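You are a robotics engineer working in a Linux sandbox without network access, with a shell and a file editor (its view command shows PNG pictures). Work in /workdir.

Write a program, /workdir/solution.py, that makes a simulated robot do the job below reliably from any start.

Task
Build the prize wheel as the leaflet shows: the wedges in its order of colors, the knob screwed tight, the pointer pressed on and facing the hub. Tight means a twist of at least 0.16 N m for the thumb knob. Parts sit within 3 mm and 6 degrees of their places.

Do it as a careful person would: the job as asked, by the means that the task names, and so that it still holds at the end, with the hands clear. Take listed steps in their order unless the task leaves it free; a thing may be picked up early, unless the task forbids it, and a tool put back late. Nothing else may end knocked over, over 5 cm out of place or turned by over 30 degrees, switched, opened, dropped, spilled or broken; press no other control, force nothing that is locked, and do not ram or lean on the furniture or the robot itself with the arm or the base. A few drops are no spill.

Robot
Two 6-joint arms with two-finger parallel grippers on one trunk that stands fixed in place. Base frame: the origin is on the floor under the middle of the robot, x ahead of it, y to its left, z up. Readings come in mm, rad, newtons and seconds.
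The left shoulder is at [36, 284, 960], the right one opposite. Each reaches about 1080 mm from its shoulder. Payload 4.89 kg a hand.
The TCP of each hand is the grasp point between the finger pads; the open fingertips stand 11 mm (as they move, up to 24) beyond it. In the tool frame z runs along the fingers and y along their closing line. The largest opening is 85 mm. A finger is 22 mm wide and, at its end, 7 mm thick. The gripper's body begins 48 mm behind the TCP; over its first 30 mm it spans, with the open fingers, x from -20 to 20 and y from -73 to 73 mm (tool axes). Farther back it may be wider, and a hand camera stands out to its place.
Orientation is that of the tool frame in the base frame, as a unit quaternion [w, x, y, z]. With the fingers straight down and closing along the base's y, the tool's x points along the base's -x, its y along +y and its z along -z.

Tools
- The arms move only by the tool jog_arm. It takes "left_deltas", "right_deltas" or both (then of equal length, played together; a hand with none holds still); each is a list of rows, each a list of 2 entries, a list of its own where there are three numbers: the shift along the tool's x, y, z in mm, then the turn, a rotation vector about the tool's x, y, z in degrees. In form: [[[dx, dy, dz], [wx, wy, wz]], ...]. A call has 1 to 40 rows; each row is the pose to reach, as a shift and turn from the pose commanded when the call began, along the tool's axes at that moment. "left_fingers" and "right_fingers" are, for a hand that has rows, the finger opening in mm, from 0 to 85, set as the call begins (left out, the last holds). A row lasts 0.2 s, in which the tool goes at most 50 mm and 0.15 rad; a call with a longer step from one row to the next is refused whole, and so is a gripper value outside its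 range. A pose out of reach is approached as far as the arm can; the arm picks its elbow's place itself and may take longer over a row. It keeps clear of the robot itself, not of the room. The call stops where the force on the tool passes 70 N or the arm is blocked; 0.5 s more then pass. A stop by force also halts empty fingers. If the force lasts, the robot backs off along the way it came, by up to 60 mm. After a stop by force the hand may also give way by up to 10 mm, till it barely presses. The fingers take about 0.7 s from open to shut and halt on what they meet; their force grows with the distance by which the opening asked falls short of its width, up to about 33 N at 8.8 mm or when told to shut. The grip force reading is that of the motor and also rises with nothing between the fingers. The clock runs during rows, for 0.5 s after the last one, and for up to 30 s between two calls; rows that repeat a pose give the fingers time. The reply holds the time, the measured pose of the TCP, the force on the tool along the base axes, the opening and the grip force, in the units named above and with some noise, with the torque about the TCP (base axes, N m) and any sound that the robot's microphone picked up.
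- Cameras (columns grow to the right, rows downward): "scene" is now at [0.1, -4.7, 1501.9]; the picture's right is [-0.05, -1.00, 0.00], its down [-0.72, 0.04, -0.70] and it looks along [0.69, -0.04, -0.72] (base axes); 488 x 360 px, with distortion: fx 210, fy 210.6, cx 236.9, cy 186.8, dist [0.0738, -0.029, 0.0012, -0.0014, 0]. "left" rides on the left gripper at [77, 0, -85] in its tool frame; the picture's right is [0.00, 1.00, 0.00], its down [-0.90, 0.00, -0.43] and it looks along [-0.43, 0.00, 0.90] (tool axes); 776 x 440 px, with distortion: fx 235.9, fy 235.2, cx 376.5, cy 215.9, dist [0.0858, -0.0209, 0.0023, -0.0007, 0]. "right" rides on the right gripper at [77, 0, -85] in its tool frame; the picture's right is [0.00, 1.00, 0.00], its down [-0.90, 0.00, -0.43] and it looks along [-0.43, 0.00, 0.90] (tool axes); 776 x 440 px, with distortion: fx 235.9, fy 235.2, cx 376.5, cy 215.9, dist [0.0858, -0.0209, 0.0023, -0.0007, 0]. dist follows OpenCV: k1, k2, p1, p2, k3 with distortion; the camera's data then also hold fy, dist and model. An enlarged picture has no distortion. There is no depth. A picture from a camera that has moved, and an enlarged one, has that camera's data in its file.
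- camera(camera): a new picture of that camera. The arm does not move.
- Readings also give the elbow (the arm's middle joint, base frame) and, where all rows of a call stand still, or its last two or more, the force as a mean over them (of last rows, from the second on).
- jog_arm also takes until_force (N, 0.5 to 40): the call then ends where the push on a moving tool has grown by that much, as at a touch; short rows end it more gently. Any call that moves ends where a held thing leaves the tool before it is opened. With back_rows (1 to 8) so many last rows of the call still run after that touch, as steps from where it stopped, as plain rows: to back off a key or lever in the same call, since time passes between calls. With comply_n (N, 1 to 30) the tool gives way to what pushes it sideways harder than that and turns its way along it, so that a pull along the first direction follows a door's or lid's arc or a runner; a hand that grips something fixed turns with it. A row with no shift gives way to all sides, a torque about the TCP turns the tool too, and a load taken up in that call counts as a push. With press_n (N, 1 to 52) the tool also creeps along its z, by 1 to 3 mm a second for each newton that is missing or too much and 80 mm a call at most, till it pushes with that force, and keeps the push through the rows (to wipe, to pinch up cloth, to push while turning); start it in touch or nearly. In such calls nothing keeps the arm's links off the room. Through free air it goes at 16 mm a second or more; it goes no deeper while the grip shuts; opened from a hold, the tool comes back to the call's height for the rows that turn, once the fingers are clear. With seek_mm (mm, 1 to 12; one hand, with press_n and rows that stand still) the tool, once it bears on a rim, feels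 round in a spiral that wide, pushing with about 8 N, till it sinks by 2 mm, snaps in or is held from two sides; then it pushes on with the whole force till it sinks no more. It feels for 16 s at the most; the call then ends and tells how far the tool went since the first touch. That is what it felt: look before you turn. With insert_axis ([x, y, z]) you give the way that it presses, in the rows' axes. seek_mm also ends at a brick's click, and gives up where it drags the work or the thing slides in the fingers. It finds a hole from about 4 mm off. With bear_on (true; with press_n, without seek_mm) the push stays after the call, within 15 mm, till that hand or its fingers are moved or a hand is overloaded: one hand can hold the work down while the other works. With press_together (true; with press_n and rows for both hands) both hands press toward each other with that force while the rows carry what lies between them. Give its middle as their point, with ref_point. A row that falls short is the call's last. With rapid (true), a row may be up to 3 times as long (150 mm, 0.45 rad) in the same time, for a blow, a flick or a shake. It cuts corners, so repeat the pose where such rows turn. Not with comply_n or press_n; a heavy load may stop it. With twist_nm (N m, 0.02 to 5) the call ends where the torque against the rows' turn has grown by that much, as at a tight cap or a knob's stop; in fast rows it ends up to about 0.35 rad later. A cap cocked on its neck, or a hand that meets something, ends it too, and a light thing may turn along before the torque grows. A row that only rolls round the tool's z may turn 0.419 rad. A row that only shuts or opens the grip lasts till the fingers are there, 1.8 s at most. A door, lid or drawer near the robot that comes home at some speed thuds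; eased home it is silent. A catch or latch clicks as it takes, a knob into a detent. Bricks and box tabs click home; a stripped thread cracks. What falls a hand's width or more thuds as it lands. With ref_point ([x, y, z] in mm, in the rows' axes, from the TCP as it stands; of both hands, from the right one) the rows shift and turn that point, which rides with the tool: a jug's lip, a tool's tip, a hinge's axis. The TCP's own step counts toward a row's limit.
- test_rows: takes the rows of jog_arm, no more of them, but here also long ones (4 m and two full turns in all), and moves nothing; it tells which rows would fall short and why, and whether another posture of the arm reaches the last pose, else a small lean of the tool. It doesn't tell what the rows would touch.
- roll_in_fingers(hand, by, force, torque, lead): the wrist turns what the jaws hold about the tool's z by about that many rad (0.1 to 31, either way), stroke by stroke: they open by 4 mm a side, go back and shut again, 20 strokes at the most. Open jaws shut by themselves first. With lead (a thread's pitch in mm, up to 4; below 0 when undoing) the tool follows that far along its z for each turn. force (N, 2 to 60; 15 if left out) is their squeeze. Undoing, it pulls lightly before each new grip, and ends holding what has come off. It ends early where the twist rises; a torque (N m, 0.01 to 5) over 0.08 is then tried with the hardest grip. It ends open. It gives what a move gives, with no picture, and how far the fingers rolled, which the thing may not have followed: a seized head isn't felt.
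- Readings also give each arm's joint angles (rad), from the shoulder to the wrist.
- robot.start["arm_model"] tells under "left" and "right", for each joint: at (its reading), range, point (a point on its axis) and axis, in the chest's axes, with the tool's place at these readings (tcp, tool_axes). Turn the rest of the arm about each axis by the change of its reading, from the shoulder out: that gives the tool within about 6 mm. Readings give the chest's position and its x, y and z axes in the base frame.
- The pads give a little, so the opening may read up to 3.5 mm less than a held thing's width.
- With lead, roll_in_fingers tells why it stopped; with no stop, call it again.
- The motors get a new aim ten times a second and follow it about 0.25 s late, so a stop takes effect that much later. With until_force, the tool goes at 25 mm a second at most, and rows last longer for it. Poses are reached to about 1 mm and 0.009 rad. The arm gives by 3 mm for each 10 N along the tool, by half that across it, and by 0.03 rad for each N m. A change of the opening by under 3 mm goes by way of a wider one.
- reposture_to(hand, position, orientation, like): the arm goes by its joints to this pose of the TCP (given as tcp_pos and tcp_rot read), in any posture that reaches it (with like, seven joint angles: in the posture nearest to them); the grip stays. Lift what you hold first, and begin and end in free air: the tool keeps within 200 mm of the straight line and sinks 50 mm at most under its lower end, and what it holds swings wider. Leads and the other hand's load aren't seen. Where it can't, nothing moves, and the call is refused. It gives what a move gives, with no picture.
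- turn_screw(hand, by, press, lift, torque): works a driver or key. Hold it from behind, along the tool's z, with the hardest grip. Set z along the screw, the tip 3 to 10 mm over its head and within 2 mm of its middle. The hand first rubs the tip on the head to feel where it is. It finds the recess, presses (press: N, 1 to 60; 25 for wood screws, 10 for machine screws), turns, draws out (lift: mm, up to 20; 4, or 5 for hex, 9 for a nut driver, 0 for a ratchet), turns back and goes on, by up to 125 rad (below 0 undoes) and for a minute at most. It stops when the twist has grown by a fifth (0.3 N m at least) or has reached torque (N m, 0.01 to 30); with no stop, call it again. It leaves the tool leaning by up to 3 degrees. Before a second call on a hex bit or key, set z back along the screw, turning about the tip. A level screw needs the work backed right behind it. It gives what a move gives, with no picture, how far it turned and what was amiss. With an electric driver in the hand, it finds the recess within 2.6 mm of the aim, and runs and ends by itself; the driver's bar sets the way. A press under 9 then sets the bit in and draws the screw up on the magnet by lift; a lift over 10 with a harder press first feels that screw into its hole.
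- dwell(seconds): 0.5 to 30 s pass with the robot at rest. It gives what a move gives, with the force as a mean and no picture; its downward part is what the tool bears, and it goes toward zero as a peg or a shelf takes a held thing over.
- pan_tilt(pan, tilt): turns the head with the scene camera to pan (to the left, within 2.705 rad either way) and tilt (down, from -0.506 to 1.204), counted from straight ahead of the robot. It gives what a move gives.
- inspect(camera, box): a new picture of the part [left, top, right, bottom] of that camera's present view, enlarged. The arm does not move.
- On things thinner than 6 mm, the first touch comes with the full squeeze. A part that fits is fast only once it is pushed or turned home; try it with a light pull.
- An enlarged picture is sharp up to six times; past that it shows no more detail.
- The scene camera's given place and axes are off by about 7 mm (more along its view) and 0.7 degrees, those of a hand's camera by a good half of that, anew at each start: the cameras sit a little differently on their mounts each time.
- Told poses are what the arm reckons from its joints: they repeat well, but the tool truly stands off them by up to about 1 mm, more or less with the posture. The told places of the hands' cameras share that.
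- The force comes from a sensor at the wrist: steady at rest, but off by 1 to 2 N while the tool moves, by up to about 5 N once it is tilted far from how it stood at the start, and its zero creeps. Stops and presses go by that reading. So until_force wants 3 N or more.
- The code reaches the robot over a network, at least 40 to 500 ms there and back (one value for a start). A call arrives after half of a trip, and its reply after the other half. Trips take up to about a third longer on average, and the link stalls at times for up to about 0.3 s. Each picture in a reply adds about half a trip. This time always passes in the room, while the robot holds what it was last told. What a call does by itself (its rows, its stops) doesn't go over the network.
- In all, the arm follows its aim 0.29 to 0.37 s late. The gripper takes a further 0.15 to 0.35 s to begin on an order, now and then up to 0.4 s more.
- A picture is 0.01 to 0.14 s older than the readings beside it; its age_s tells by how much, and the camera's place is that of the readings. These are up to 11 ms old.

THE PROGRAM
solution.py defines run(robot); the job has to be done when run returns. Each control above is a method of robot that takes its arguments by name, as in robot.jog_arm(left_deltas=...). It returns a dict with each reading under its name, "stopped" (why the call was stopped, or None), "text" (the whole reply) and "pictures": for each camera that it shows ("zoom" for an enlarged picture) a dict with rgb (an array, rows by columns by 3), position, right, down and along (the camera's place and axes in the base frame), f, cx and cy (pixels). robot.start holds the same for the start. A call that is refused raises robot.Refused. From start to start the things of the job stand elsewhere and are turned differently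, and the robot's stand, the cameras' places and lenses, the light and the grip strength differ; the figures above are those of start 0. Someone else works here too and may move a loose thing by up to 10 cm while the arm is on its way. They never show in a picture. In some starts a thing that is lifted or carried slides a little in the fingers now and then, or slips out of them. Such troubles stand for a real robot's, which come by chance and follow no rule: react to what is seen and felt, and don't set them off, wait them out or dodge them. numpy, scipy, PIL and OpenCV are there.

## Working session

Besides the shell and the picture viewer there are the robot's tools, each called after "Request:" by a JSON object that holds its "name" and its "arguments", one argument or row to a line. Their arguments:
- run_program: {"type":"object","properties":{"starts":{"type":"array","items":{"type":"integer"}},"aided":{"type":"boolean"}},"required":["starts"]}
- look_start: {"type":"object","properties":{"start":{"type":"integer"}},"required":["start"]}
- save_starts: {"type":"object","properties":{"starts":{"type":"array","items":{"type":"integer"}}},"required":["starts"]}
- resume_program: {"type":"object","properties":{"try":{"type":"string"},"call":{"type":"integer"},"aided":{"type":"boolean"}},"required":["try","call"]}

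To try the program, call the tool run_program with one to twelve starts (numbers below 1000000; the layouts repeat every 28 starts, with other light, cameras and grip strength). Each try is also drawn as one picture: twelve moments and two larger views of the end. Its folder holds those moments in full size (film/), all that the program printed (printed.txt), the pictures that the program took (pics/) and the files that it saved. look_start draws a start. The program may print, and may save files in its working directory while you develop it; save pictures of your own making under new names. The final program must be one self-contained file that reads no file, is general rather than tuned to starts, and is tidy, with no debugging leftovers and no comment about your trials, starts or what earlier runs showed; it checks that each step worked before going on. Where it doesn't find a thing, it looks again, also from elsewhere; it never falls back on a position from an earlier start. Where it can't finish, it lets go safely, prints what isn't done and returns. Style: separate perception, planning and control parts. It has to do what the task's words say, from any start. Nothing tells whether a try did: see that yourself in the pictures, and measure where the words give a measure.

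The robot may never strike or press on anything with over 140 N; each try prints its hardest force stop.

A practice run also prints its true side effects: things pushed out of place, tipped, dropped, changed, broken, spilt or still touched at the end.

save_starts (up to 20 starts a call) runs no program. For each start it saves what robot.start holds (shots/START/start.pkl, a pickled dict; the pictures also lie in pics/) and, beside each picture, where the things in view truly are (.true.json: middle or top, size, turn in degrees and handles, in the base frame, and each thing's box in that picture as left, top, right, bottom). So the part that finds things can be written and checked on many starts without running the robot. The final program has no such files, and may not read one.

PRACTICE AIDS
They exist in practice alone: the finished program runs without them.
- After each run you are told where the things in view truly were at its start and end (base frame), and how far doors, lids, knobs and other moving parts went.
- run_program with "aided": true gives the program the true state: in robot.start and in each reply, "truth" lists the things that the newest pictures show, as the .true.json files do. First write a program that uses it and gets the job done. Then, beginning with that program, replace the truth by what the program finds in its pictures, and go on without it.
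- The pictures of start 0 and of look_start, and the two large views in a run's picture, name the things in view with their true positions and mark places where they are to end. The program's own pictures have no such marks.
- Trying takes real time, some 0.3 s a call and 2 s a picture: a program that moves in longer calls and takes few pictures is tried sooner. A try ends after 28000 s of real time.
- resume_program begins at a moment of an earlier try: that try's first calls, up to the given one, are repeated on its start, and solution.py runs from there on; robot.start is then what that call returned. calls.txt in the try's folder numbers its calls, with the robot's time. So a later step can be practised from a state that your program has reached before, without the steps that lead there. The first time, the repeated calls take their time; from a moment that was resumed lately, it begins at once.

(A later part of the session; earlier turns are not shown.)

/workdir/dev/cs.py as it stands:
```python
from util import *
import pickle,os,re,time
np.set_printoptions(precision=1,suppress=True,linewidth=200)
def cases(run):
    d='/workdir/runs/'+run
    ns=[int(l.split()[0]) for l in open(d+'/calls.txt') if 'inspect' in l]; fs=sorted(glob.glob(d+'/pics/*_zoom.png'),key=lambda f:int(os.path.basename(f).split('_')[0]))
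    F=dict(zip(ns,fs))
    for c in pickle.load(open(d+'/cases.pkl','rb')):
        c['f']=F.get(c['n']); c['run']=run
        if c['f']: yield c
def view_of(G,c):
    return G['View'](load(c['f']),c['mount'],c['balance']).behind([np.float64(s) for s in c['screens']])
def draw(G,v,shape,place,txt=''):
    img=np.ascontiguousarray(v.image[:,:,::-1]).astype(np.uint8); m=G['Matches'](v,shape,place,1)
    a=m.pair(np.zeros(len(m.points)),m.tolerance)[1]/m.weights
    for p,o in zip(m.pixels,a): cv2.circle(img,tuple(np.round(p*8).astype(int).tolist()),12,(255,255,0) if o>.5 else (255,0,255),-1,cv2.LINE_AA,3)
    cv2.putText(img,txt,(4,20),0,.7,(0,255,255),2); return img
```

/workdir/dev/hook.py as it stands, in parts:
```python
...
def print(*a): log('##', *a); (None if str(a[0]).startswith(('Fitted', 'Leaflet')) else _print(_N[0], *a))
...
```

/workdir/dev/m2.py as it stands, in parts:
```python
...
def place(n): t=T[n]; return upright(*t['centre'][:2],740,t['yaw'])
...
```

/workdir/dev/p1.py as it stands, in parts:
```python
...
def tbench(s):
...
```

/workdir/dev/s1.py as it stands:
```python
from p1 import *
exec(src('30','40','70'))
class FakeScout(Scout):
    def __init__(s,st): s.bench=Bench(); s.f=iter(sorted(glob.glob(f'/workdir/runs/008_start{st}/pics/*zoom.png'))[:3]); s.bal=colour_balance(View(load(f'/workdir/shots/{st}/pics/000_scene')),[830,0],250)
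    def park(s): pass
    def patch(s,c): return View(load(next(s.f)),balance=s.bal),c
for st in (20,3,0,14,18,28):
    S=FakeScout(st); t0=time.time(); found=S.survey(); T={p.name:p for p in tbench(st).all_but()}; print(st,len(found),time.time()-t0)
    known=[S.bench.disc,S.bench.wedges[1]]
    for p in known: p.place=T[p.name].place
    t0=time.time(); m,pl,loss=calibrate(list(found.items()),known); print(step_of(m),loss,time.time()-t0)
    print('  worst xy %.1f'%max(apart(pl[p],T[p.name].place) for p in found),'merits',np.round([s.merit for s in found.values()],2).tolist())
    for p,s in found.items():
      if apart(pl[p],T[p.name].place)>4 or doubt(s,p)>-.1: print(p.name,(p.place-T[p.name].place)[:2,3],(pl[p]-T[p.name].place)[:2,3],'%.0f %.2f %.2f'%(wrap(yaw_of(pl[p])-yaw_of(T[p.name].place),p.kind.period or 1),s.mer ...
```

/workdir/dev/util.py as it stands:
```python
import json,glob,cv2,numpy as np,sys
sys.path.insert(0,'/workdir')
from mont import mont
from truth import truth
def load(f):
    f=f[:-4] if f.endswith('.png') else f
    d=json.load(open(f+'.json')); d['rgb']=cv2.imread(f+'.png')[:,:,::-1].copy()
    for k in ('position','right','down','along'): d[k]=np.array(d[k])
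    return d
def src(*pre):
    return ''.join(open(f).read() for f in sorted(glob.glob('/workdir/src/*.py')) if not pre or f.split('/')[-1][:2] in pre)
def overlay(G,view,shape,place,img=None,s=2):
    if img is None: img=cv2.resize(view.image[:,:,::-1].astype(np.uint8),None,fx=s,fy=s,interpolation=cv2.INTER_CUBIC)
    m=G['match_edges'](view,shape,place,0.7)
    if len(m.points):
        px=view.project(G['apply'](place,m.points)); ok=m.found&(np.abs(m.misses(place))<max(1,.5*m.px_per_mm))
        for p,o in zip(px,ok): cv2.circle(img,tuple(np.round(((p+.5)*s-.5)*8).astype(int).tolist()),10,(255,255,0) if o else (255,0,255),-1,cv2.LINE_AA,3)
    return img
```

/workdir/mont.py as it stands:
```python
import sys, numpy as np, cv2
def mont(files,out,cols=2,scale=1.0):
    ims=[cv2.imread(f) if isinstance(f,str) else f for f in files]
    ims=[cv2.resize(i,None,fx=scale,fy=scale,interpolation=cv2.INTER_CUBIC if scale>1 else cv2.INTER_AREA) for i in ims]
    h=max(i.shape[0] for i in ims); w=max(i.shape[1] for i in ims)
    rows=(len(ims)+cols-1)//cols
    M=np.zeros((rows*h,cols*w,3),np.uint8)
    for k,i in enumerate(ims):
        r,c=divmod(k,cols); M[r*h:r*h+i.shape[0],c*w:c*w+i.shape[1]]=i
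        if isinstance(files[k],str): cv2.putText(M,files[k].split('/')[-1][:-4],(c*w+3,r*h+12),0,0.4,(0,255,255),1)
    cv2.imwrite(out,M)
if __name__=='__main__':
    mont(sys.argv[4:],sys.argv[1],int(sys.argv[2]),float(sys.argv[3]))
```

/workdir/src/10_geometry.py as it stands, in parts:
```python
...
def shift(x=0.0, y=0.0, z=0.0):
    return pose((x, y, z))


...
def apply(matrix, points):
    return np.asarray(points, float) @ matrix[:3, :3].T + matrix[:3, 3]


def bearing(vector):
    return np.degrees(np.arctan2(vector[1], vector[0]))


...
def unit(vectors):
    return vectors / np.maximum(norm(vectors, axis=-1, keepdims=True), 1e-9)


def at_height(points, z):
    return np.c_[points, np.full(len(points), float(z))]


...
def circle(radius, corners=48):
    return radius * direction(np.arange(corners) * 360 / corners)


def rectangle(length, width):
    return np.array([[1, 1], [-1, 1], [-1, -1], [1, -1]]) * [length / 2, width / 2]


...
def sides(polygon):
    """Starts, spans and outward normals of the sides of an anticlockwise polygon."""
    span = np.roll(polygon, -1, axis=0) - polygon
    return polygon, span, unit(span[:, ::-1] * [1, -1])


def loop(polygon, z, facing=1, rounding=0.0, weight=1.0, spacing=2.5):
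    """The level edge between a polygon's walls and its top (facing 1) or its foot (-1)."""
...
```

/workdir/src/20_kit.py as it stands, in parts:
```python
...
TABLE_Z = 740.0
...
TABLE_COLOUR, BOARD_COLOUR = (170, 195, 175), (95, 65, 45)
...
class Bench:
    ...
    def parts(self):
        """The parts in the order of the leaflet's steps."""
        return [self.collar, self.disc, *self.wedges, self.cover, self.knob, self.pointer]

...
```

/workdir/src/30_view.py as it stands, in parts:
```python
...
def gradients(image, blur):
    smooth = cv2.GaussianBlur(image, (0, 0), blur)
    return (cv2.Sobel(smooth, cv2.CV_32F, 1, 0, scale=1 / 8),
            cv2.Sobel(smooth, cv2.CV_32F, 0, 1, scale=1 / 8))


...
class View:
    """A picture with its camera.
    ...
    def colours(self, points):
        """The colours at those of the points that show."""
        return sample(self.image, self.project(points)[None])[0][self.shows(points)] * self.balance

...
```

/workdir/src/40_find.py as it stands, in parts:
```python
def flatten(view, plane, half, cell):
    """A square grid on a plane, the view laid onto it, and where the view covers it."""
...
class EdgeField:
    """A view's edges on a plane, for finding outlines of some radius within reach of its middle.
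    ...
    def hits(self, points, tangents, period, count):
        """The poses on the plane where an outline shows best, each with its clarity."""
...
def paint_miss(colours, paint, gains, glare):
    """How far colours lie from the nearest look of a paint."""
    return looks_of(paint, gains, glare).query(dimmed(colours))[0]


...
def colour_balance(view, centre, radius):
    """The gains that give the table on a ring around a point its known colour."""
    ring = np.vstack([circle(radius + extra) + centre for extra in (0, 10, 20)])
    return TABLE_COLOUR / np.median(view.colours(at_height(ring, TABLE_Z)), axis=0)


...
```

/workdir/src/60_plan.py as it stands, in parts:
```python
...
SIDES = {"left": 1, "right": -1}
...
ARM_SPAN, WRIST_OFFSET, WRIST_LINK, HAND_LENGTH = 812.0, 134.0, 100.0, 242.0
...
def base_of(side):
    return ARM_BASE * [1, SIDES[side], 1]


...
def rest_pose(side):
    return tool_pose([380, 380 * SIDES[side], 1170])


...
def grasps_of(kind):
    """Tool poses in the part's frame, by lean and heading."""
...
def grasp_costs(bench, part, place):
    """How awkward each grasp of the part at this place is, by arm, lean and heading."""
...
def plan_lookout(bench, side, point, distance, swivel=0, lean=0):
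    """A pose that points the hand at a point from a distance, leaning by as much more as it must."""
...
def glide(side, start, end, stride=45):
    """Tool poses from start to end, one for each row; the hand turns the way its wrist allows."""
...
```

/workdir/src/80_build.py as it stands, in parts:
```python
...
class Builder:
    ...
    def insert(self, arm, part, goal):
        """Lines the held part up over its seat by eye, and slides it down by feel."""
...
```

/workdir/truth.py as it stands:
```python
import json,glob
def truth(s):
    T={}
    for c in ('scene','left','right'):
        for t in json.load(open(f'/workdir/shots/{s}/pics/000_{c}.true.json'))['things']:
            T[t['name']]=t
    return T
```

```bash
cd /workdir && cat dev/p1.py lg.sh; for r in runs/013_*; do echo $r; cat $r/printed.txt | head -30; done
```

```text
from util import *
import time,pickle
exec(src('10','20','60'))
np.set_printoptions(precision=1,suppress=True,linewidth=160)
OFF={'stand':-20,'wedge':24.5,'pointer':17}
def tplace(t): return upright(*t['centre'][:2],740,t['yaw'])@shift(OFF.get(t['name'].split()[1],0))
def tbench(s):
    T=truth(s); b=Bench()
    for p in [b.stand]+b.parts:
        p.place=tplace([t for n,t in T.items() if p.name in n][0])
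    b.leaflet.place=pickle.load(open('/workdir/dev/leaf.pkl','rb'))[s]
    b.area=np.vstack([p.corners[:,:2] for p in [b.stand]+b.parts])
    o='yellow blue white red orange black green purple'.split()
    b.wedges.sort(key=lambda w:o.index(w.name.split()[0])); b.pockets={w:135-45*k for k,w in enumerate(b.wedges)}
    return b
if __name__=='__main__':
  for s in map(int,sys.argv[1:]) if sys.argv[1:] else range(28):
    b=tbench(s); t0=time.time(); out=[]; at={k:rest_pose(k) for k in SIDES}; rows=0; worst=0
    for p in b.parts:
        txt=p.name[:3]
        try:
          for k in range(3):
            m=plan_move(b,p); seat=b.seat(p); final=apart(m.goal,seat)<1
            txt+=' %s%d'%(m.side[0].upper(),round(180-tilt_of(m.grasp)))
            r=plan_route(m.side,at[m.side],raised(p.place@m.grasp,p.kind.height-p.kind.tip_height+25),hand_balls(opening_for(p.kind)),b.all_but())
            balls=np.vstack([hand_balls(p.kind.width),np.c_[apply(inv(m.grasp),p.kind.corners),np.full(len(p.kind.corners),2)]])
            r2=plan_route(m.side,raised(p.place@m.grasp,15),raised(m.goal@m.grasp,max(p.kind.entry+14,38) if final else 25),balls,b.all_but(p))
            for q in (r,r2):
                for a,c in zip(q,q[1:]): worst=max(worst,norm(step_of(inv(a)@c)[3:]))
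            rows+=len(r)+len(r2); at={k:rest_pose(k) for k in SIDES}; at[m.side]=raised(r2[-1],10)
            p.place=seat if final else m.goal
            if final: p.fitted=True; break
        except Setback as e: txt+=' FAIL '+str(e); p.place=b.seat(p); p.fitted=True
        if txt[3:]!=(' R0' if p.kind is WEDGE else ' L0'): out.append(txt)
    print(s,'%.0fs'%(time.time()-t0),rows,'%.1f'%worst,' | '.join(out))
#!/bin/bash
# lg.sh run from to [grep]
awk -v a=$2 -v b=$3 '/^ *[0-9]+ /{n=$1} n>=a && n<=b' runs/$1/log.txt | grep -v "^    [a-z]\|^STATE" | sed 's/ (left hand)//; s/ (right hand)//; s/ Mz [-0-9.]* / /; s/ j6 [-0-9]* / /; s/ [0-9.]*s$//' | tr -s ' ' | grep -E "${4:-.}" | cut -c1-${W:-190}
runs/013_start57
65 Trouble with the disc: the fingers don't hold it
372 The knob took a twist of 0.52 N m
433 The prize wheel is complete.
calls 433 cpu 79 wall 1150
runs/013_start58
354 The knob took a twist of 0.54 N m
409 The prize wheel is complete.
calls 409 cpu 59 wall 1096
runs/013_start60
137 Trouble with the red wedge: the fingers don't hold it
194 Trouble with the black wedge: the fingers don't hold it
382 The knob took a twist of 0.54 N m
443 The prize wheel is complete.
calls 443 cpu 86 wall 1228
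runs/013_start61
211 Trouble with the purple wedge: the purple wedge is not where it was
357 The knob took a twist of 0.60 N m
402 Trouble with the pointer: it came off at a light pull
438 Trouble with the pointer: it came off at a light pull
474 Trouble with the pointer: it came off at a light pull
523 The prize wheel is complete.
calls 523 cpu 107 wall 1673
runs/013_start63
214 Trouble with the purple wedge: the fingers don't hold it
229 Trouble with the purple wedge: no grasp gets it to its seat
241 Trouble with the purple wedge: no grasp gets it to its seat
253 Trouble with the purple wedge: no grasp gets it to its seat
265 Trouble with the purple wedge: no grasp gets it to its seat
277 Trouble with the purple wedge: no grasp gets it to its seat
277 Giving up: 6 attempts with the purple wedge failed
279 Not fitted: purple wedge, hub cover, knob, pointer
calls 279 cpu 146 wall 905
runs/013_start64
385 The knob took a twist of 0.40 N m
443 The prize wheel is complete.
calls 443 cpu 70 wall 1211
runs/013_start66
152 Trouble with the white wedge: there is no clear way for the hand
401 The knob took a twist of 0.57 N m
409 Trouble with the pointer: the fingers don't hold it
464 Trouble with the pointer: it came off at a light pull
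511 The prize wheel is complete.
calls 511 cpu 101 wall 1465
runs/013_start68
12 Trouble with the kit: the purple wedge is not where it was
257 The red wedge needs a closer look
258 The orange wedge needs a closer look
379 The knob took a twist of 0.43 N m
424 The red wedge needs a closer look
425 The orange wedge needs a closer look
431 The pointer needs a closer look
446 Trouble with the red wedge: it has shifted too far in the fingers
490 Trouble with the red wedge: it doesn't go down to its seat
537 Trouble with the red wedge: it doesn't go down to its seat
582 Trouble with the red wedge: it doesn't go down to its seat
628 Trouble with the red wedge: it doesn't go down to its seat
675 Trouble with the red wedge: it doesn't go down to its seat
675 Giving up: 6 attempts with the red wedge failed
683 Not fitted: red wedge, orange wedge, pointer
calls 683 cpu 203 wall 2436
```

View /workdir/start0/pics/000_left.png

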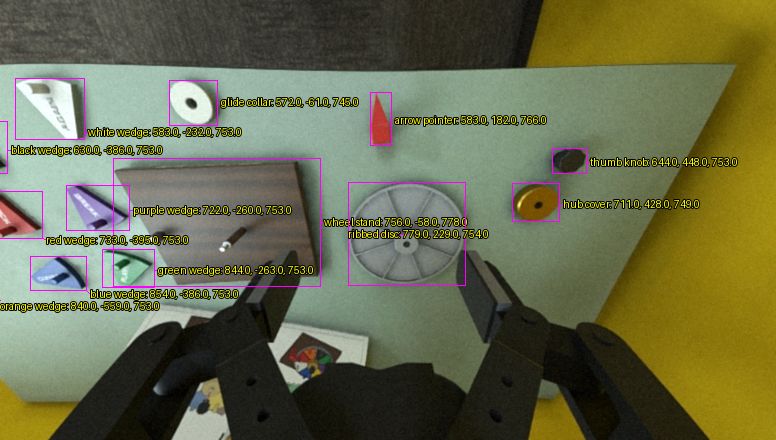

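```bash
cd /workdir && cat dev/util.py && cd dev && time python3 s1.py
```

```text
import json,glob,cv2,numpy as np,sys
sys.path.insert(0,'/workdir')
from mont import mont
from truth import truth
def load(f):
    f=f[:-4] if f.endswith('.png') else f
    d=json.load(open(f+'.json')); d['rgb']=cv2.imread(f+'.png')[:,:,::-1].copy()
    for k in ('position','right','down','along'): d[k]=np.array(d[k])
    return d
def src(*pre):
    return ''.join(open(f).read() for f in sorted(glob.glob('/workdir/src/*.py')) if not pre or f.split('/')[-1][:2] in pre)
def overlay(G,view,shape,place,img=None,s=2):
    if img is None: img=cv2.resize(view.image[:,:,::-1].astype(np.uint8),None,fx=s,fy=s,interpolation=cv2.INTER_CUBIC)
    m=G['match_edges'](view,shape,place,0.7)
    if len(m.points):
        px=view.project(G['apply'](place,m.points)); ok=m.found&(np.abs(m.misses(place))<max(1,.5*m.px_per_mm))
        for p,o in zip(px,ok): cv2.circle(img,tuple(np.round(((p+.5)*s-.5)*8).astype(int).tolist()),10,(255,255,0) if o else (255,0,255),-1,cv2.LINE_AA,3)
    return img
20 14 20.38948392868042
[-2.2  6.7  7.5 -0.6 -0.4  0.5] 0.9267015952460914 1.102522611618042
  worst xy 2.0 merits [0.54, 0.39, 0.79, 0.66, 0.46, 0.6, 0.74, 0.72, 0.52, 0.6, 0.75, 0.74, 0.64, 0.6]
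3 14 20.072683572769165
[ -0.2  -1.9 -12.1   0.    0.4  -0.4] 0.5348950200110157 0.7870521545410156
  worst xy 2.1 merits [0.57, 0.46, 0.77, 0.64, 0.59, 0.52, 0.65, 0.71, 0.65, 0.73, 0.61, 0.72, 0.56, 0.55]Traceback (most recent call last):
  File "/workdir/dev/s1.py", line 8, in <module>
    S=FakeScout(st); t0=time.time(); found=S.survey(); T={p.name:p for p in tbench(st).all_but()}; print(st,len(found),time.time()-t0)
                                           ~~~~~~~~^^
  File "<string>", line 664, in survey
  File "/workdir/dev/s1.py", line 6, in patch
    def patch(s,c): return View(load(next(s.f)),balance=s.bal),c
                                     ~~~~^^^^^
StopIteration

real	0m43.213s
user	0m44.260s
sys	0m0.640s
```

```bash
cd /workdir/dev && cat > /tmp/c.py <<'E'
import sys; sys.path.insert(0,'/workdir/dev')
from cs import *
exec(src('10','20','30','40')); G=globals()
for s in (57,58,60,61,63,64,66,68):
    c=[c for c in cases('013_start%d'%s) if c['what']=='sight' and c['name']=='disc'][0]
    v=view_of(G,c); pts=np.vstack([at_height(circle(r,8),6) for r in (45,60,80)])
    col=v.colours(apply(c['true'][0],pts)); print(s,np.percentile(col,[10,50,90],axis=0).ravel())
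E
python3 /tmp/c.py; cd /workdir; grep -n "fell short" -B8 runs/014_start61/log.txt | cut -c1-200 | head -40
```

```text
57 [158.5 159.4 142.4 188.  192.6 189.7 212.  218.9 222. ]
58 [173.8 183.9 182.  186.4 198.2 198.9 203.2 217.9 221.5]
60 [157.8 171.8 165.2 166.5 183.4 180.6 180.1 198.7 196.1]
61 [162.4 175.3 171.5 177.9 192.3 191.6 190.7 207.  208.8]
63 [176.2 187.9 185.4 193.9 206.9 206.6 206.9 222.3 225.7]
64 [115.1 118.6 113.1 130.9 138.3 135.  152.4 156.6 156.2]
66 [122.  122.4 117.7 146.  151.2 154.2 158.4 165.5 169.1]
68 [167.4 175.  179.7 177.8 186.8 196.2 191.4 202.4 212.7]
161-           ~~~~~~~~~~~~~^^^^^^^^^^^^^^^^^^^^^^^^^^^^^^^^^^^^^
162-  File "solution.py", line 1285, in take_arm
163-    self.park(but=side)
164-    ~~~~~~~~~^^^^^^^^^^
165-  File "solution.py", line 1281, in park
166-    arm.travel(rest_pose(side))
167-    ~~~~~~~~~~^^^^^^^^^^^^^^^^^
168-  File "solution.py", line 1247, in travel
169:    raise Setback(f"the {self.side} arm fell short ({self.reply['stopped']})")
170:<run_path>.Setback: the left arm fell short (None)
```

```bash
cd /workdir; sed -n 125,146p runs/014_start61/log.txt | cut -c1-220; tail -5 runs/014_start61/calls.txt | cut -c1-600
```

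```text
  75 163s r n3 fingers=35.5 [535.8 -23.6 858.8] F [ 0.7  0.5 -0.1] Mz 0.01 g 35.9 0.1 j6 -14 thud 
  78 168s r n14  [ 380.1 -380.3 1168.9] F [ 0.3  0.1 -0.2] Mz -0.01 g 35.9 0.0 j6 -18  
survey 13.8s missing ['pointer']
    disc [816.6 281.9 740. ] y7.4 t0.0 sup 0.65 merit 0.44 doubt -0.24 err [ 2.4 -1.4  0.   0.   0.   0.4] tilt 0
    collar [603.2 -90.5 740. ] y0.0 t0.0 sup 0.85 merit 0.81 doubt -0.68 err [ 3.2 -0.5  0.   0.   0.  -0. ] tilt 0
    yellow wedge [ 633.1 -512.9  740. ] y17.3 t0.0 sup 0.76 merit 0.47 doubt -0.22 err [ 0.9  0.3  0.   0.   0.  -0.7] tilt 0
    blue wedge [ 965.8 -325.5  740. ] y126.1 t0.0 sup 0.79 merit 0.71 doubt -0.58 err [1.3 2.9 0.  0.  0.  1.1] tilt 0
    white wedge [ 594.7 -175.   740. ] y112.2 t0.0 sup 0.73 merit 0.64 doubt -0.49 err [-0.4 -2.3 -0.   0.   0.  -0.8] tilt 0
    red wedge [ 756.3 -340.   740. ] y2.5 t0.0 sup 0.88 merit 0.70 doubt -0.55 err [ 0.8 -0.3  0.   0.   0.  -0.5] tilt 0
    orange wedge [ 874.1 -345.9  740. ] y6.8 t0.0 sup 0.88 merit 0.69 doubt -0.52 err [-1.2  0.2  0.   0.   0.  -0.2] tilt 0
    black wedge [ 638.  -359.7  740. ] y-34.6 t0.0 sup 0.77 merit 0.58 doubt -0.43 err [1.4 1.4 0.  0.  0.  0.4] tilt 0
    green wedge [ 890.9 -161.4  740. ] y99.1 t0.0 sup 0.83 merit 0.72 doubt -0.60 err [-0.6  0.4  0.   0.   0.   0.1] tilt 0
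    purple wedge [ 782.3 -174.9  740. ] y0.6 t0.0 sup 0.87 merit 0.69 doubt -0.54 err [0.8 0.1 0.  0.  0.  0.6] tilt 0
    hub cover [635.1 208.  740. ] y-0.0 t0.0 sup 0.87 merit 0.77 doubt -0.61 err [ 4.1  0.   0.   0.   0.  -0. ] tilt 0
    knob [901.3 771.8 740. ] y0.3 t0.0 sup 0.32 merit 0.13 doubt -0.01 err [883.4 500.7 740.    0.    0.   19.3] tilt 180
  82 188s r n16 fingers=85.0 [770.9 -12.6 889.8] F [ 0.3 -0.1  0.7] Mz -0.01 g 85.1 0.1 j6 -9  
83 group stand [773.8 -11.2 740.2] y1.6 t0.1 sup 0.82 moved [3.  1.2] 0.2 err [ 0.8  1.5  0.2  0.1  0.1 -0.4] tilt 0 0.0s
  84 192s r n16  [ 379.6 -381.1 1168.7] F [-0.2 -0.1 -0.1] Mz -0.01 g 85.1 0.1 j6 -18  
  85 196s l n18  [ 637.8  565.  1054.1] F [-0.3  0.4  0.5] Mz 0.01 g 85.1 0.1 j6 -16  row 11 (left hand): the arm was blocked
  86 200s l n19  [130.4 580.  977. ] F [ 0.3 -0.5  0.2] Mz 0.01 g 85.1 0.0 j6 -22  
  87 201s l n8 until=10.0 [130.3 579.8 977.3] F [ 0.  -0.6  0.4] Mz 0.04 g 85.1 0.1 j6 -22  
  88 202s l n16  [131.  578.7 978.4] F [ 0.5 -0.2  0.2] Mz 0.05 g 85.1 0.0 j6 -22  
85 196.0 s jog_arm
86 199.5 s jog_arm
87 200.7 s jog_arm
88 201.9 s jog_arm
89 203.1 s jog_arm
```

```bash
cd /workdir; ls runs/014_start61 runs/014_start61/film | grep -v "^o0"
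```

```text
runs/014_start61:
calls.txt
cases.pkl
film
film.png
log.txt
pics
printed.txt
solution.py
state042.pkl

runs/014_start61/film:
00_0s.png
01_25s.png
02_39s.png
03_51s.png
04_65s.png
05_81s.png
06_107s.png
07_122s.png
08_138s.png
09_155s.png
10_187s.png
11_203s.png
```

View /workdir/runs/014_start61/film.png

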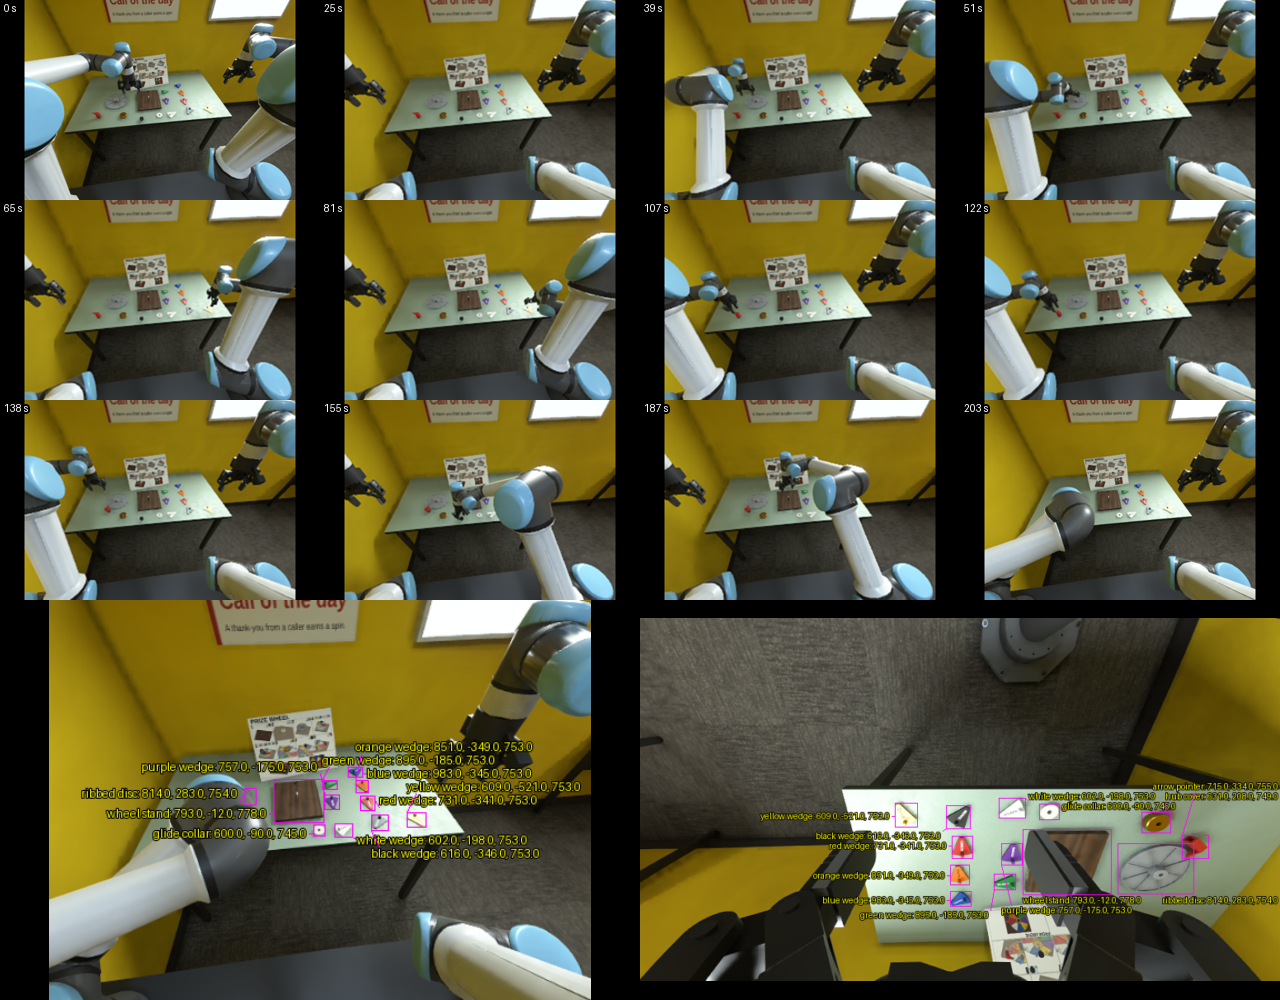

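View /workdir/runs/014_start61/film/11_203s.png

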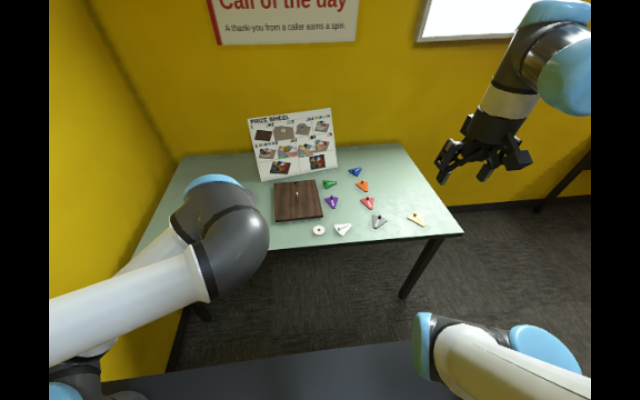

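```bash
cd /workdir; python3 mont.py /tmp/m.png 6 0.55 $(for s in $(seq 0 27); do echo shots/$s/pics/000_scene.png; done)
```

```text
(no output)
```

View /tmp/m.png

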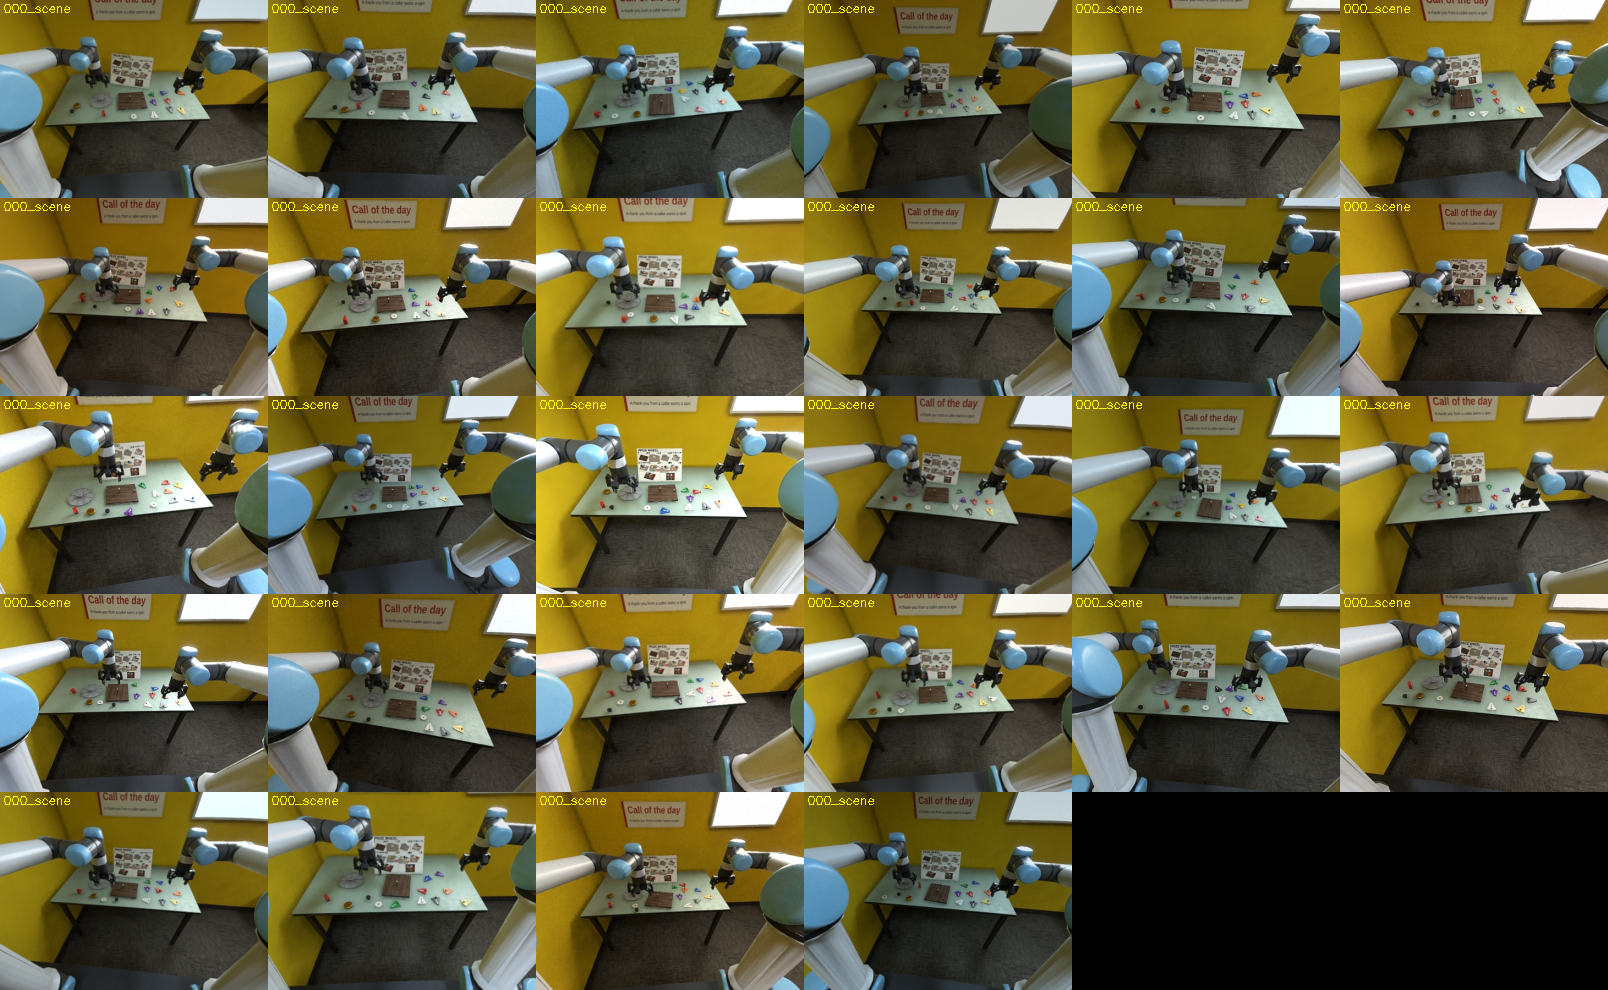

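```bash
cd /workdir/dev && cat > w1.py <<'E'
from p1 import *
exec(src('30','40'))
def find_table(view):
    grid, flat, covered = flatten(view, shift(850, 0, TABLE_Z), 1000, 5)
    mask = np.uint8(covered & (paint_miss(flat * view.balance, TABLE_COLOUR, (0.5, 1.3), 150) < 22))
    mask = cv2.morphologyEx(mask, cv2.MORPH_OPEN, np.ones((7, 7)))
    outline = max(cv2.findContours(mask, cv2.RETR_EXTERNAL, cv2.CHAIN_APPROX_SIMPLE)[0], key=cv2.contourArea)
    return flat, mask, cv2.minAreaRect(outline), grid
out=[]
for s in range(28):
    v=View(load(f'/workdir/shots/{s}/pics/000_scene')); v.balance=colour_balance(v,[830,0],250)
    flat,mask,r,grid=find_table(v); img=np.ascontiguousarray(flat[:,:,::-1]).astype(np.uint8); img[mask>0]//=np.uint8([1,2,1]); box=cv2.boxPoints(r); cv2.polylines(img,[np.int32(box)],1,(0,0,255))
    P=box*5+grid[0,0,:2]; b=tbench(s)
    st,sp,n=sides(P); k=n[:,1].argmax(); d=[(st[k]-p.place[:2,3])@n[k] for p in b.parts]; kk=n[:,0].argmin(); df=[(st[kk]-p.place[:2,3])@n[kk] for p in b.parts]
    print(s,np.array(r[1])*5,'wall yaw %.1f'%(bearing(n[k])-90),'y at x=700: %.0f'%(st[k,1]-(700-st[k,0])*n[k,0]/n[k,1]),'base dist %.0f'%((st[k]-[60,420])@n[k]),'rest %.0f'%((st[k]-[380,380])@n[k]),'nearest part %.0f'%min(d),b.parts[np.argmin(d)].name,'front %.0f'%min(df))
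    out.append(img[:,90:330])
mont(out,'/tmp/m.png',10,.65)
E
python3 w1.py
```

```text
0 [1527.9 1404.9] wall yaw -20.1 y at x=700: 543 base dist 335 rest 263 nearest part 105 hub cover front 208
1 [1333.3 1358.4] wall yaw 5.3 y at x=700: 759 base dist 278 rest 348 nearest part 231 knob front 63
2 [1265. 1160.] wall yaw 0.0 y at x=700: 560 base dist 140 rest 180 nearest part 138 pointer front 73
3 [1806.8  786.4] wall yaw 16.1 y at x=700: -41 base dist -620 rest -493 nearest part -379 knob front 525
4 [1215. 1290.] wall yaw 0.0 y at x=700: 655 base dist 235 rest 275 nearest part 135 pointer front 60
5 [1305.9 1331.6] wall yaw 6.2 y at x=700: 631 base dist 140 rest 215 nearest part 224 pointer front 126
6 [1214.7 1480.6] wall yaw 0.6 y at x=700: 935 base dist 508 rest 552 nearest part 374 hub cover front 22
7 [1275. 1220.] wall yaw 0.0 y at x=700: 605 base dist 185 rest 225 nearest part 218 knob front 40
8 [1280. 1230.] wall yaw 0.0 y at x=700: 695 base dist 275 rest 315 nearest part 209 knob front 50
9 [949.7 848.9] wall yaw -6.5 y at x=700: 460 base dist 112 rest 116 nearest part -103 knob front -326
10 [1195. 1295.] wall yaw 0.0 y at x=700: 675 base dist 255 rest 295 nearest part 154 pointer front 19
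11 [1864.4 1102.6] wall yaw -42.0 y at x=700: 1376 base dist 1139 rest 954 nearest part 573 knob front 28
12 [1296.4 1428.7] wall yaw -20.3 y at x=700: 444 base dist 244 rest 170 nearest part 119 disc front 123
13 [1385.4 1495.2] wall yaw -22.2 y at x=700: 459 base dist 278 rest 194 nearest part 78 knob front 248
14 [1270. 1155.] wall yaw 0.0 y at x=700: 700 base dist 280 rest 320 nearest part 161 hub cover front 44
15 [1308.5 1250.8] wall yaw -0.9 y at x=700: 712 base dist 302 rest 337 nearest part 97 knob front 54
16 [1694.5 1390.5] wall yaw -25.3 y at x=700: 895 base dist 703 rest 602 nearest part 302 pointer front 110
17 [1788.4 1470.9] wall yaw 6.8 y at x=700: 504 base dist 8 rest 85 nearest part 261 disc front 564
18 [1290. 1235.] wall yaw 0.0 y at x=700: 730 base dist 310 rest 350 nearest part 220 pointer front 56
19 [1300.  1200.4] wall yaw -0.8 y at x=700: 778 base dist 367 rest 402 nearest part 180 pointer front 22
20 [1763.7 1393.3] wall yaw 17.3 y at x=700: 507 base dist -107 rest 26 nearest part 122 knob front 512
21 [1264.8 1294.3] wall yaw 0.3 y at x=700: 609 base dist 186 rest 227 nearest part 163 hub cover front 42
22 [1185. 1195.] wall yaw 0.0 y at x=700: 635 base dist 215 rest 255 nearest part 109 knob front 47
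23 [1305.8 1214.2] wall yaw -0.5 y at x=700: 770 base dist 356 rest 393 nearest part 140 pointer front 34
24 [1295. 1215.] wall yaw 0.0 y at x=700: 775 base dist 355 rest 395 nearest part 221 pointer front 55
25 [1265. 1300.] wall yaw 0.0 y at x=700: 675 base dist 255 rest 295 nearest part 201 pointer front 50
26 [1141.7  760.4] wall yaw 30.7 y at x=700: -47 base dist -728 rest -531 nearest part -391 pointer front -145
27 [1255. 1135.] wall yaw 0.0 y at x=700: 690 base dist 270 rest 310 nearest part 126 collar front 83
```

View /tmp/m.png

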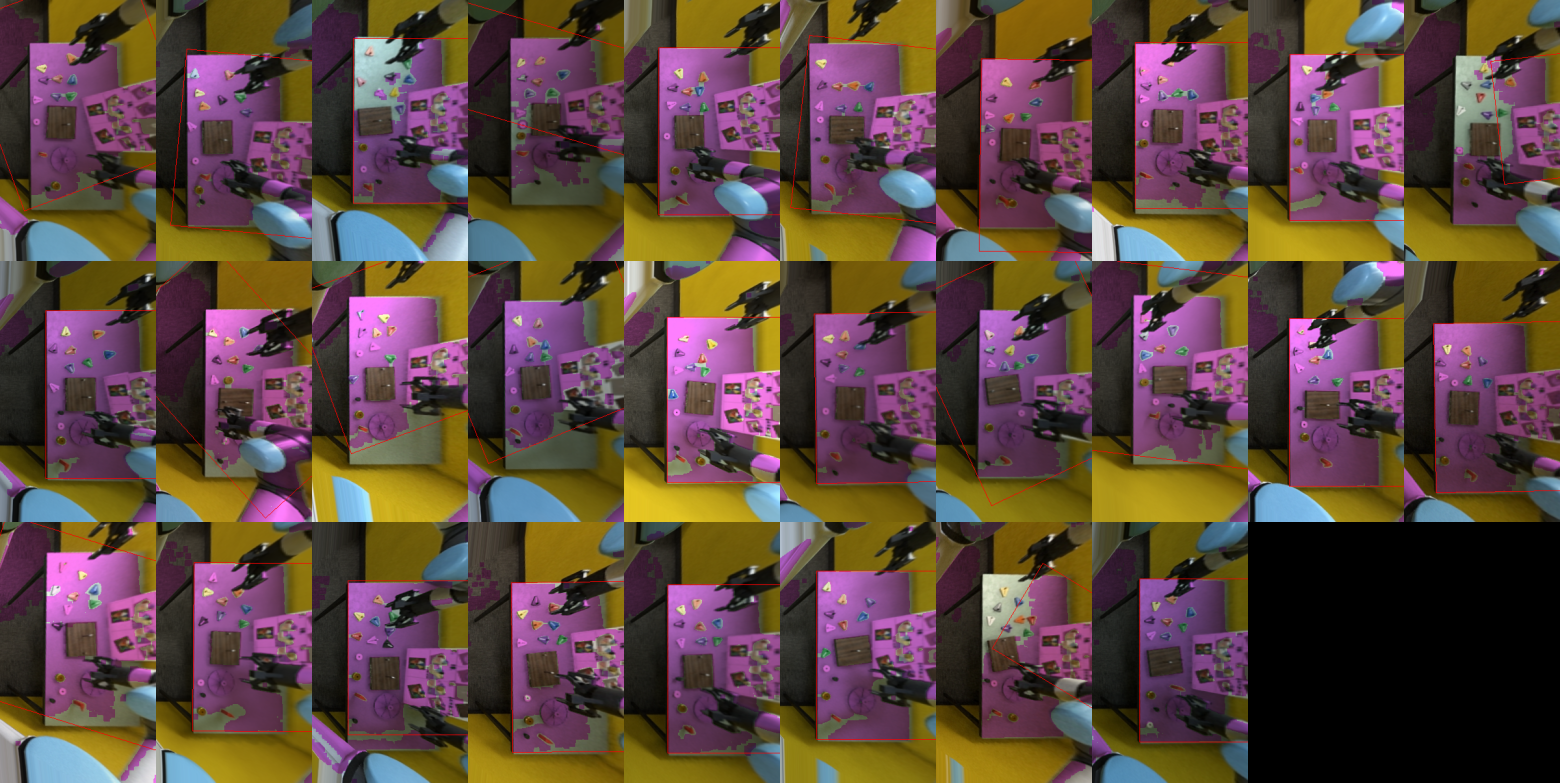

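```bash
cd /workdir/dev && cat > w2.py <<'E'
from p1 import *
exec(src('30','40'))
import os
out=[]
for s in (57,58,60,61,63,64,66,68):
    d='/workdir/runs/013_start%d'%s
    st=pickle.load(open(sorted(glob.glob(d+'/state*.pkl'))[0],'rb')); e=st['eyes']['scene']
    f=sorted(glob.glob(d+'/pics/*_scene.png'))
    if not f: print('none',os.listdir(d+'/pics')[:5]); continue
    v=View(load(f[0]),e['mount'],e['balance'])
    grid,flat,cov=flatten(v,shift(850,0,740),1000,2.5); X=grid[0,:,0]; Y=grid[:,0,1]
    dx,dy=gradients(flat[...,2],1.0)
    x0=X[np.where((X>400)&(X<700),dx[(Y>-400)&(Y<400)].mean(0),0).argmax()]
    rows=(X>x0+20)&(X<x0+300); y1=Y[np.where(Y>450,dy[:,rows].mean(1),0)[:-50].argmin()]; y0=Y[np.where((Y<-450)&(Y>-800),dy[:,rows].mean(1),0).argmax()]
    x1=X[np.where((X>x0+600)&(X<x0+850),np.median(dx[(Y>y0)&(Y<y1)],axis=0),0).argmin()]
    print(s,x0,x1,y0,y1,'size',x1-x0,y1-y0)
    grid,flat,cov=flatten(v,shift(800,y1+100,0),300,2); img=np.clip(flat[:,:,::-1]*2.2,0,255).astype(np.uint8).copy()
    for k in (0,50,100,150,200): cv2.line(img,(0,100+k//2),(25,100+k//2),(0,0,255)); cv2.putText(img,str(k),(28,104+k//2),0,.4,(255,255,255))
    out.append(img)
mont(out,'/tmp/m.png',4,1.2)
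E
python3 w2.py
```

```text
57 532.5 1240.0 -577.5 720.0 size 707.5 1297.5
58 627.5 1330.0 -732.5 570.0 size 702.5 1302.5
60 580.0 1285.0 -632.5 667.5 size 705.0 1300.0
61 532.5 1240.0 -677.5 620.0 size 707.5 1297.5
63 630.0 1360.0 -677.5 620.0 size 730.0 1297.5
64 627.5 1285.0 -585.0 717.5 size 657.5 1302.5
66 630.0 1355.0 -627.5 670.0 size 725.0 1297.5
68 580.0 1295.0 -730.0 572.5 size 715.0 1302.5
```

View /tmp/m.png

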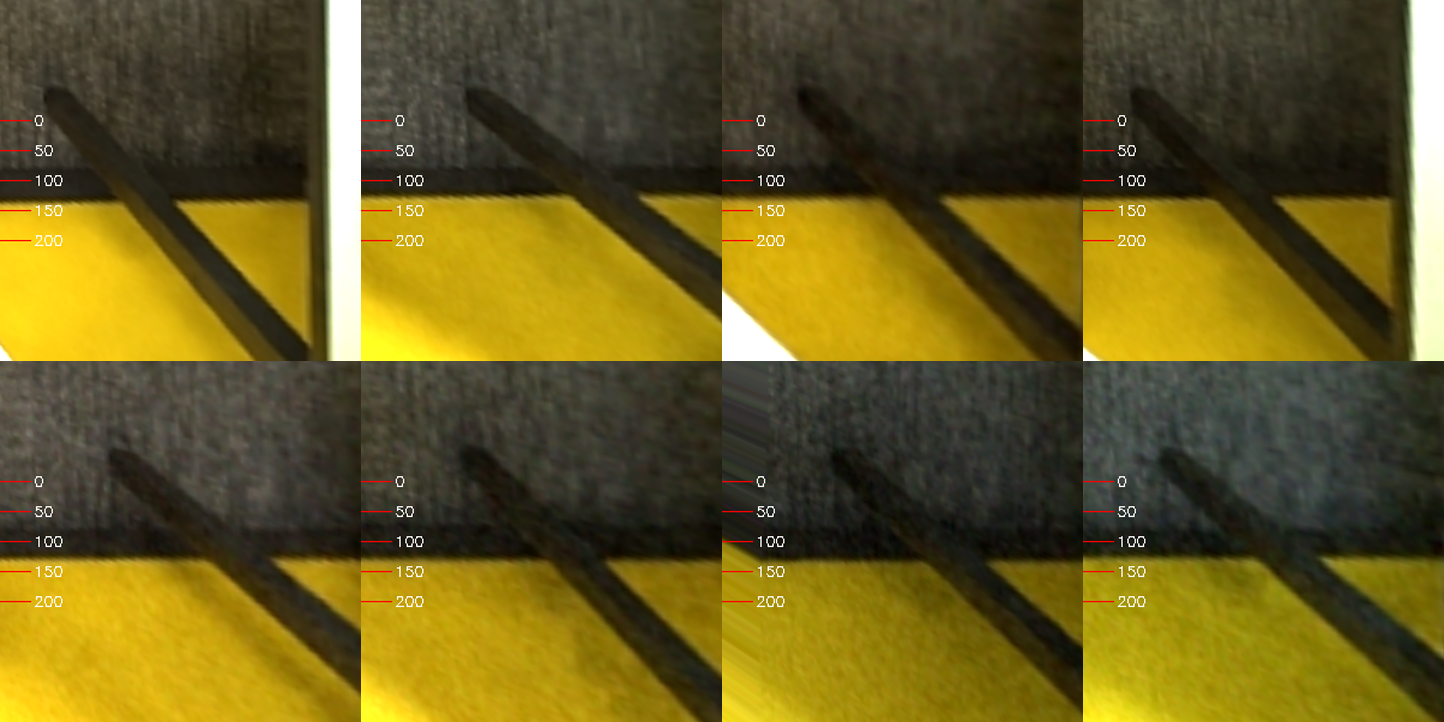

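```bash
cd /workdir/dev && cat > w3.py <<'E'
from p1 import *
exec(src('30','40'))
def j4(side,tools):
    along = tools[..., :3, 2]
    wrist = tools[..., :3, 3] - HAND_LENGTH * along - base_of(side)
    swing = np.arcsin(WRIST_OFFSET / np.maximum(norm(wrist[..., :2], axis=-1), WRIST_OFFSET))
    pan = np.arctan2(wrist[..., 1], wrist[..., 0]) + SIDES[side] * swing
    across = np.stack([-np.sin(pan), np.cos(pan), np.zeros_like(pan)], axis=-1)
    link = unit(np.cross(along, across))
    return wrist - WRIST_LINK * link + SIDES[side] * WRIST_OFFSET * across+base_of(side)
b=tbench(5); t=plan_lookout(b,'left',np.array([901.3,771.8,752]),190)
for k,T in enumerate(glide('left',rest_pose('left'),t)): print(k+1,T[:3,3],j4('left',T))
def find_table(view):
    grid, flat, _ = flatten(view, shift(900, 0, TABLE_Z), 950, 5)
    table = np.zeros((264, 144), np.float32); table[2:-2,2:-2]=1
    dx,dy=(np.tanh(g/5) for g in gradients(flat.min(2),0.8))
    tx,ty=gradients(table,0.8)
    score=cv2.matchTemplate(np.dstack([dx,dy]),np.dstack([tx,ty]),cv2.TM_CCORR)
    r,c=np.unravel_index(score.argmax(),score.shape)
    return grid[r+2,c+2,:2]-2.5, score.max()/800
for s in range(28):
    v=View(load(f'/workdir/shots/{s}/pics/000_scene')); b=tbench(s)
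    edge=loop(rectangle(700,1300),0,spacing=10); t0=time.time()
    h=EdgeField(v,shift(900,0,TABLE_Z),250,660,5).hits(edge.points,edge.edges[:,3:6],0,2)
    y1=h[0][0][1,3]+650
    r=[]
    for p in b.parts:
        if p.place[1,3]>250:
            c=grasp_costs(b,p,p.place)[0]; g=grasps_of(p.kind)[np.unravel_index(c.argmin(),c.shape)]; r.append((j4('left',p.place@g)[1]-y1,p.name))
    print(s,h[0][0][:2,3]+[-350,650],[round(x[1],2) for x in h],'j4-edge %.0f %s'%max(r))
E
python3 w3.py
```

```text
1 [ 395.8  392.  1162.9] [ 257.6  486.7 1404.6]
2 [ 427.4  416.1 1148.6] [ 284.6  505.2 1389.7]
3 [ 459.1  440.2 1134.3] [ 312.4  524.5 1374.9]
4 [ 490.7  464.3 1120. ] [ 340.7  544.5 1360. ]
5 [ 522.3  488.4 1105.7] [ 369.5  565.  1345.1]
6 [ 553.9  512.5 1091.4] [ 398.5  586.  1330.3]
7 [ 585.6  536.6 1077.1] [ 427.8  607.3 1315.4]
8 [ 617.2  560.7 1062.8] [ 457.3  628.9 1300.5]
9 [ 648.8  584.7 1048.5] [ 486.9  650.8 1285.6]
10 [ 680.5  608.8 1034.2] [ 516.6  672.8 1270.7]
11 [ 712.1  632.9 1019.9] [ 546.4  695.1 1255.8]
12 [ 743.7  657.  1005.6] [ 576.3  717.5 1240.9]
13 [775.3 681.1 991.3] [ 606.3  740.  1226. ]
14 [807.  705.2 977. ] [ 636.3  762.6 1211.1]
15 [838.6 729.3 962.7] [ 666.4  785.3 1196.1]
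16 [870.2 753.4 948.4] [ 696.5  808.  1181.2]
17 [886.  765.4 941.3] [ 711.6  819.4 1173.7]
0 [535. 620.] [0.61] j4-edge -71 knob
1 [540. 730.] [0.48] j4-edge -127 knob
2 [620. 575.] [0.55] j4-edge -43 pointer
3 [625. 580.] [0.62] j4-edge -75 knob
4 [570. 670.] [0.59] j4-edge -59 pointer
5 [530. 635.] [0.66] j4-edge -124 pointer
6 [645. 755.] [0.55, 0.26] j4-edge -99 hub cover
7 [635. 640.] [0.63] j4-edge -132 knob
8 [620. 705.] [0.58] j4-edge -113 knob
9 [685. 730.] [0.49] j4-edge -87 knob
10 [655. 685.] [0.55, 0.22] j4-edge -72 pointer
11 [680. 665.] [0.55] j4-edge -40 knob
12 [585. 565.] [0.74, 0.21] j4-edge -147 pointer
13 [585. 600.] [0.69] j4-edge -95 knob
14 [630. 735.] [0.56, 0.23] j4-edge -98 hub cover
15 [580. 715.] [0.58] j4-edge -30 knob
16 [625. 670.] [0.62] j4-edge -46 knob
17 [615. 565.] [0.64] j4-edge -161 disc
18 [620. 735.] [0.65, 0.23] j4-edge -123 pointer
19 [535. 785.] [0.66, 0.26] j4-edge -108 pointer
20 [645. 565.] [0.48, 0.23] j4-edge -61 pointer
21 [590. 620.] [0.64] j4-edge -65 pointer
22 [575. 760.] [0.56, 0.23] j4-edge -153 knob
23 [645. 775.] [0.53, 0.24] j4-edge -67 pointer
24 [640. 790.] [0.53, 0.23] j4-edge -149 pointer
25 [595. 680.] [0.62] j4-edge -108 pointer
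26 [650. 695.] [0.52] j4-edge -91 hub cover
27 [665. 735.] [0.55, 0.23] j4-edge -86 collar
```

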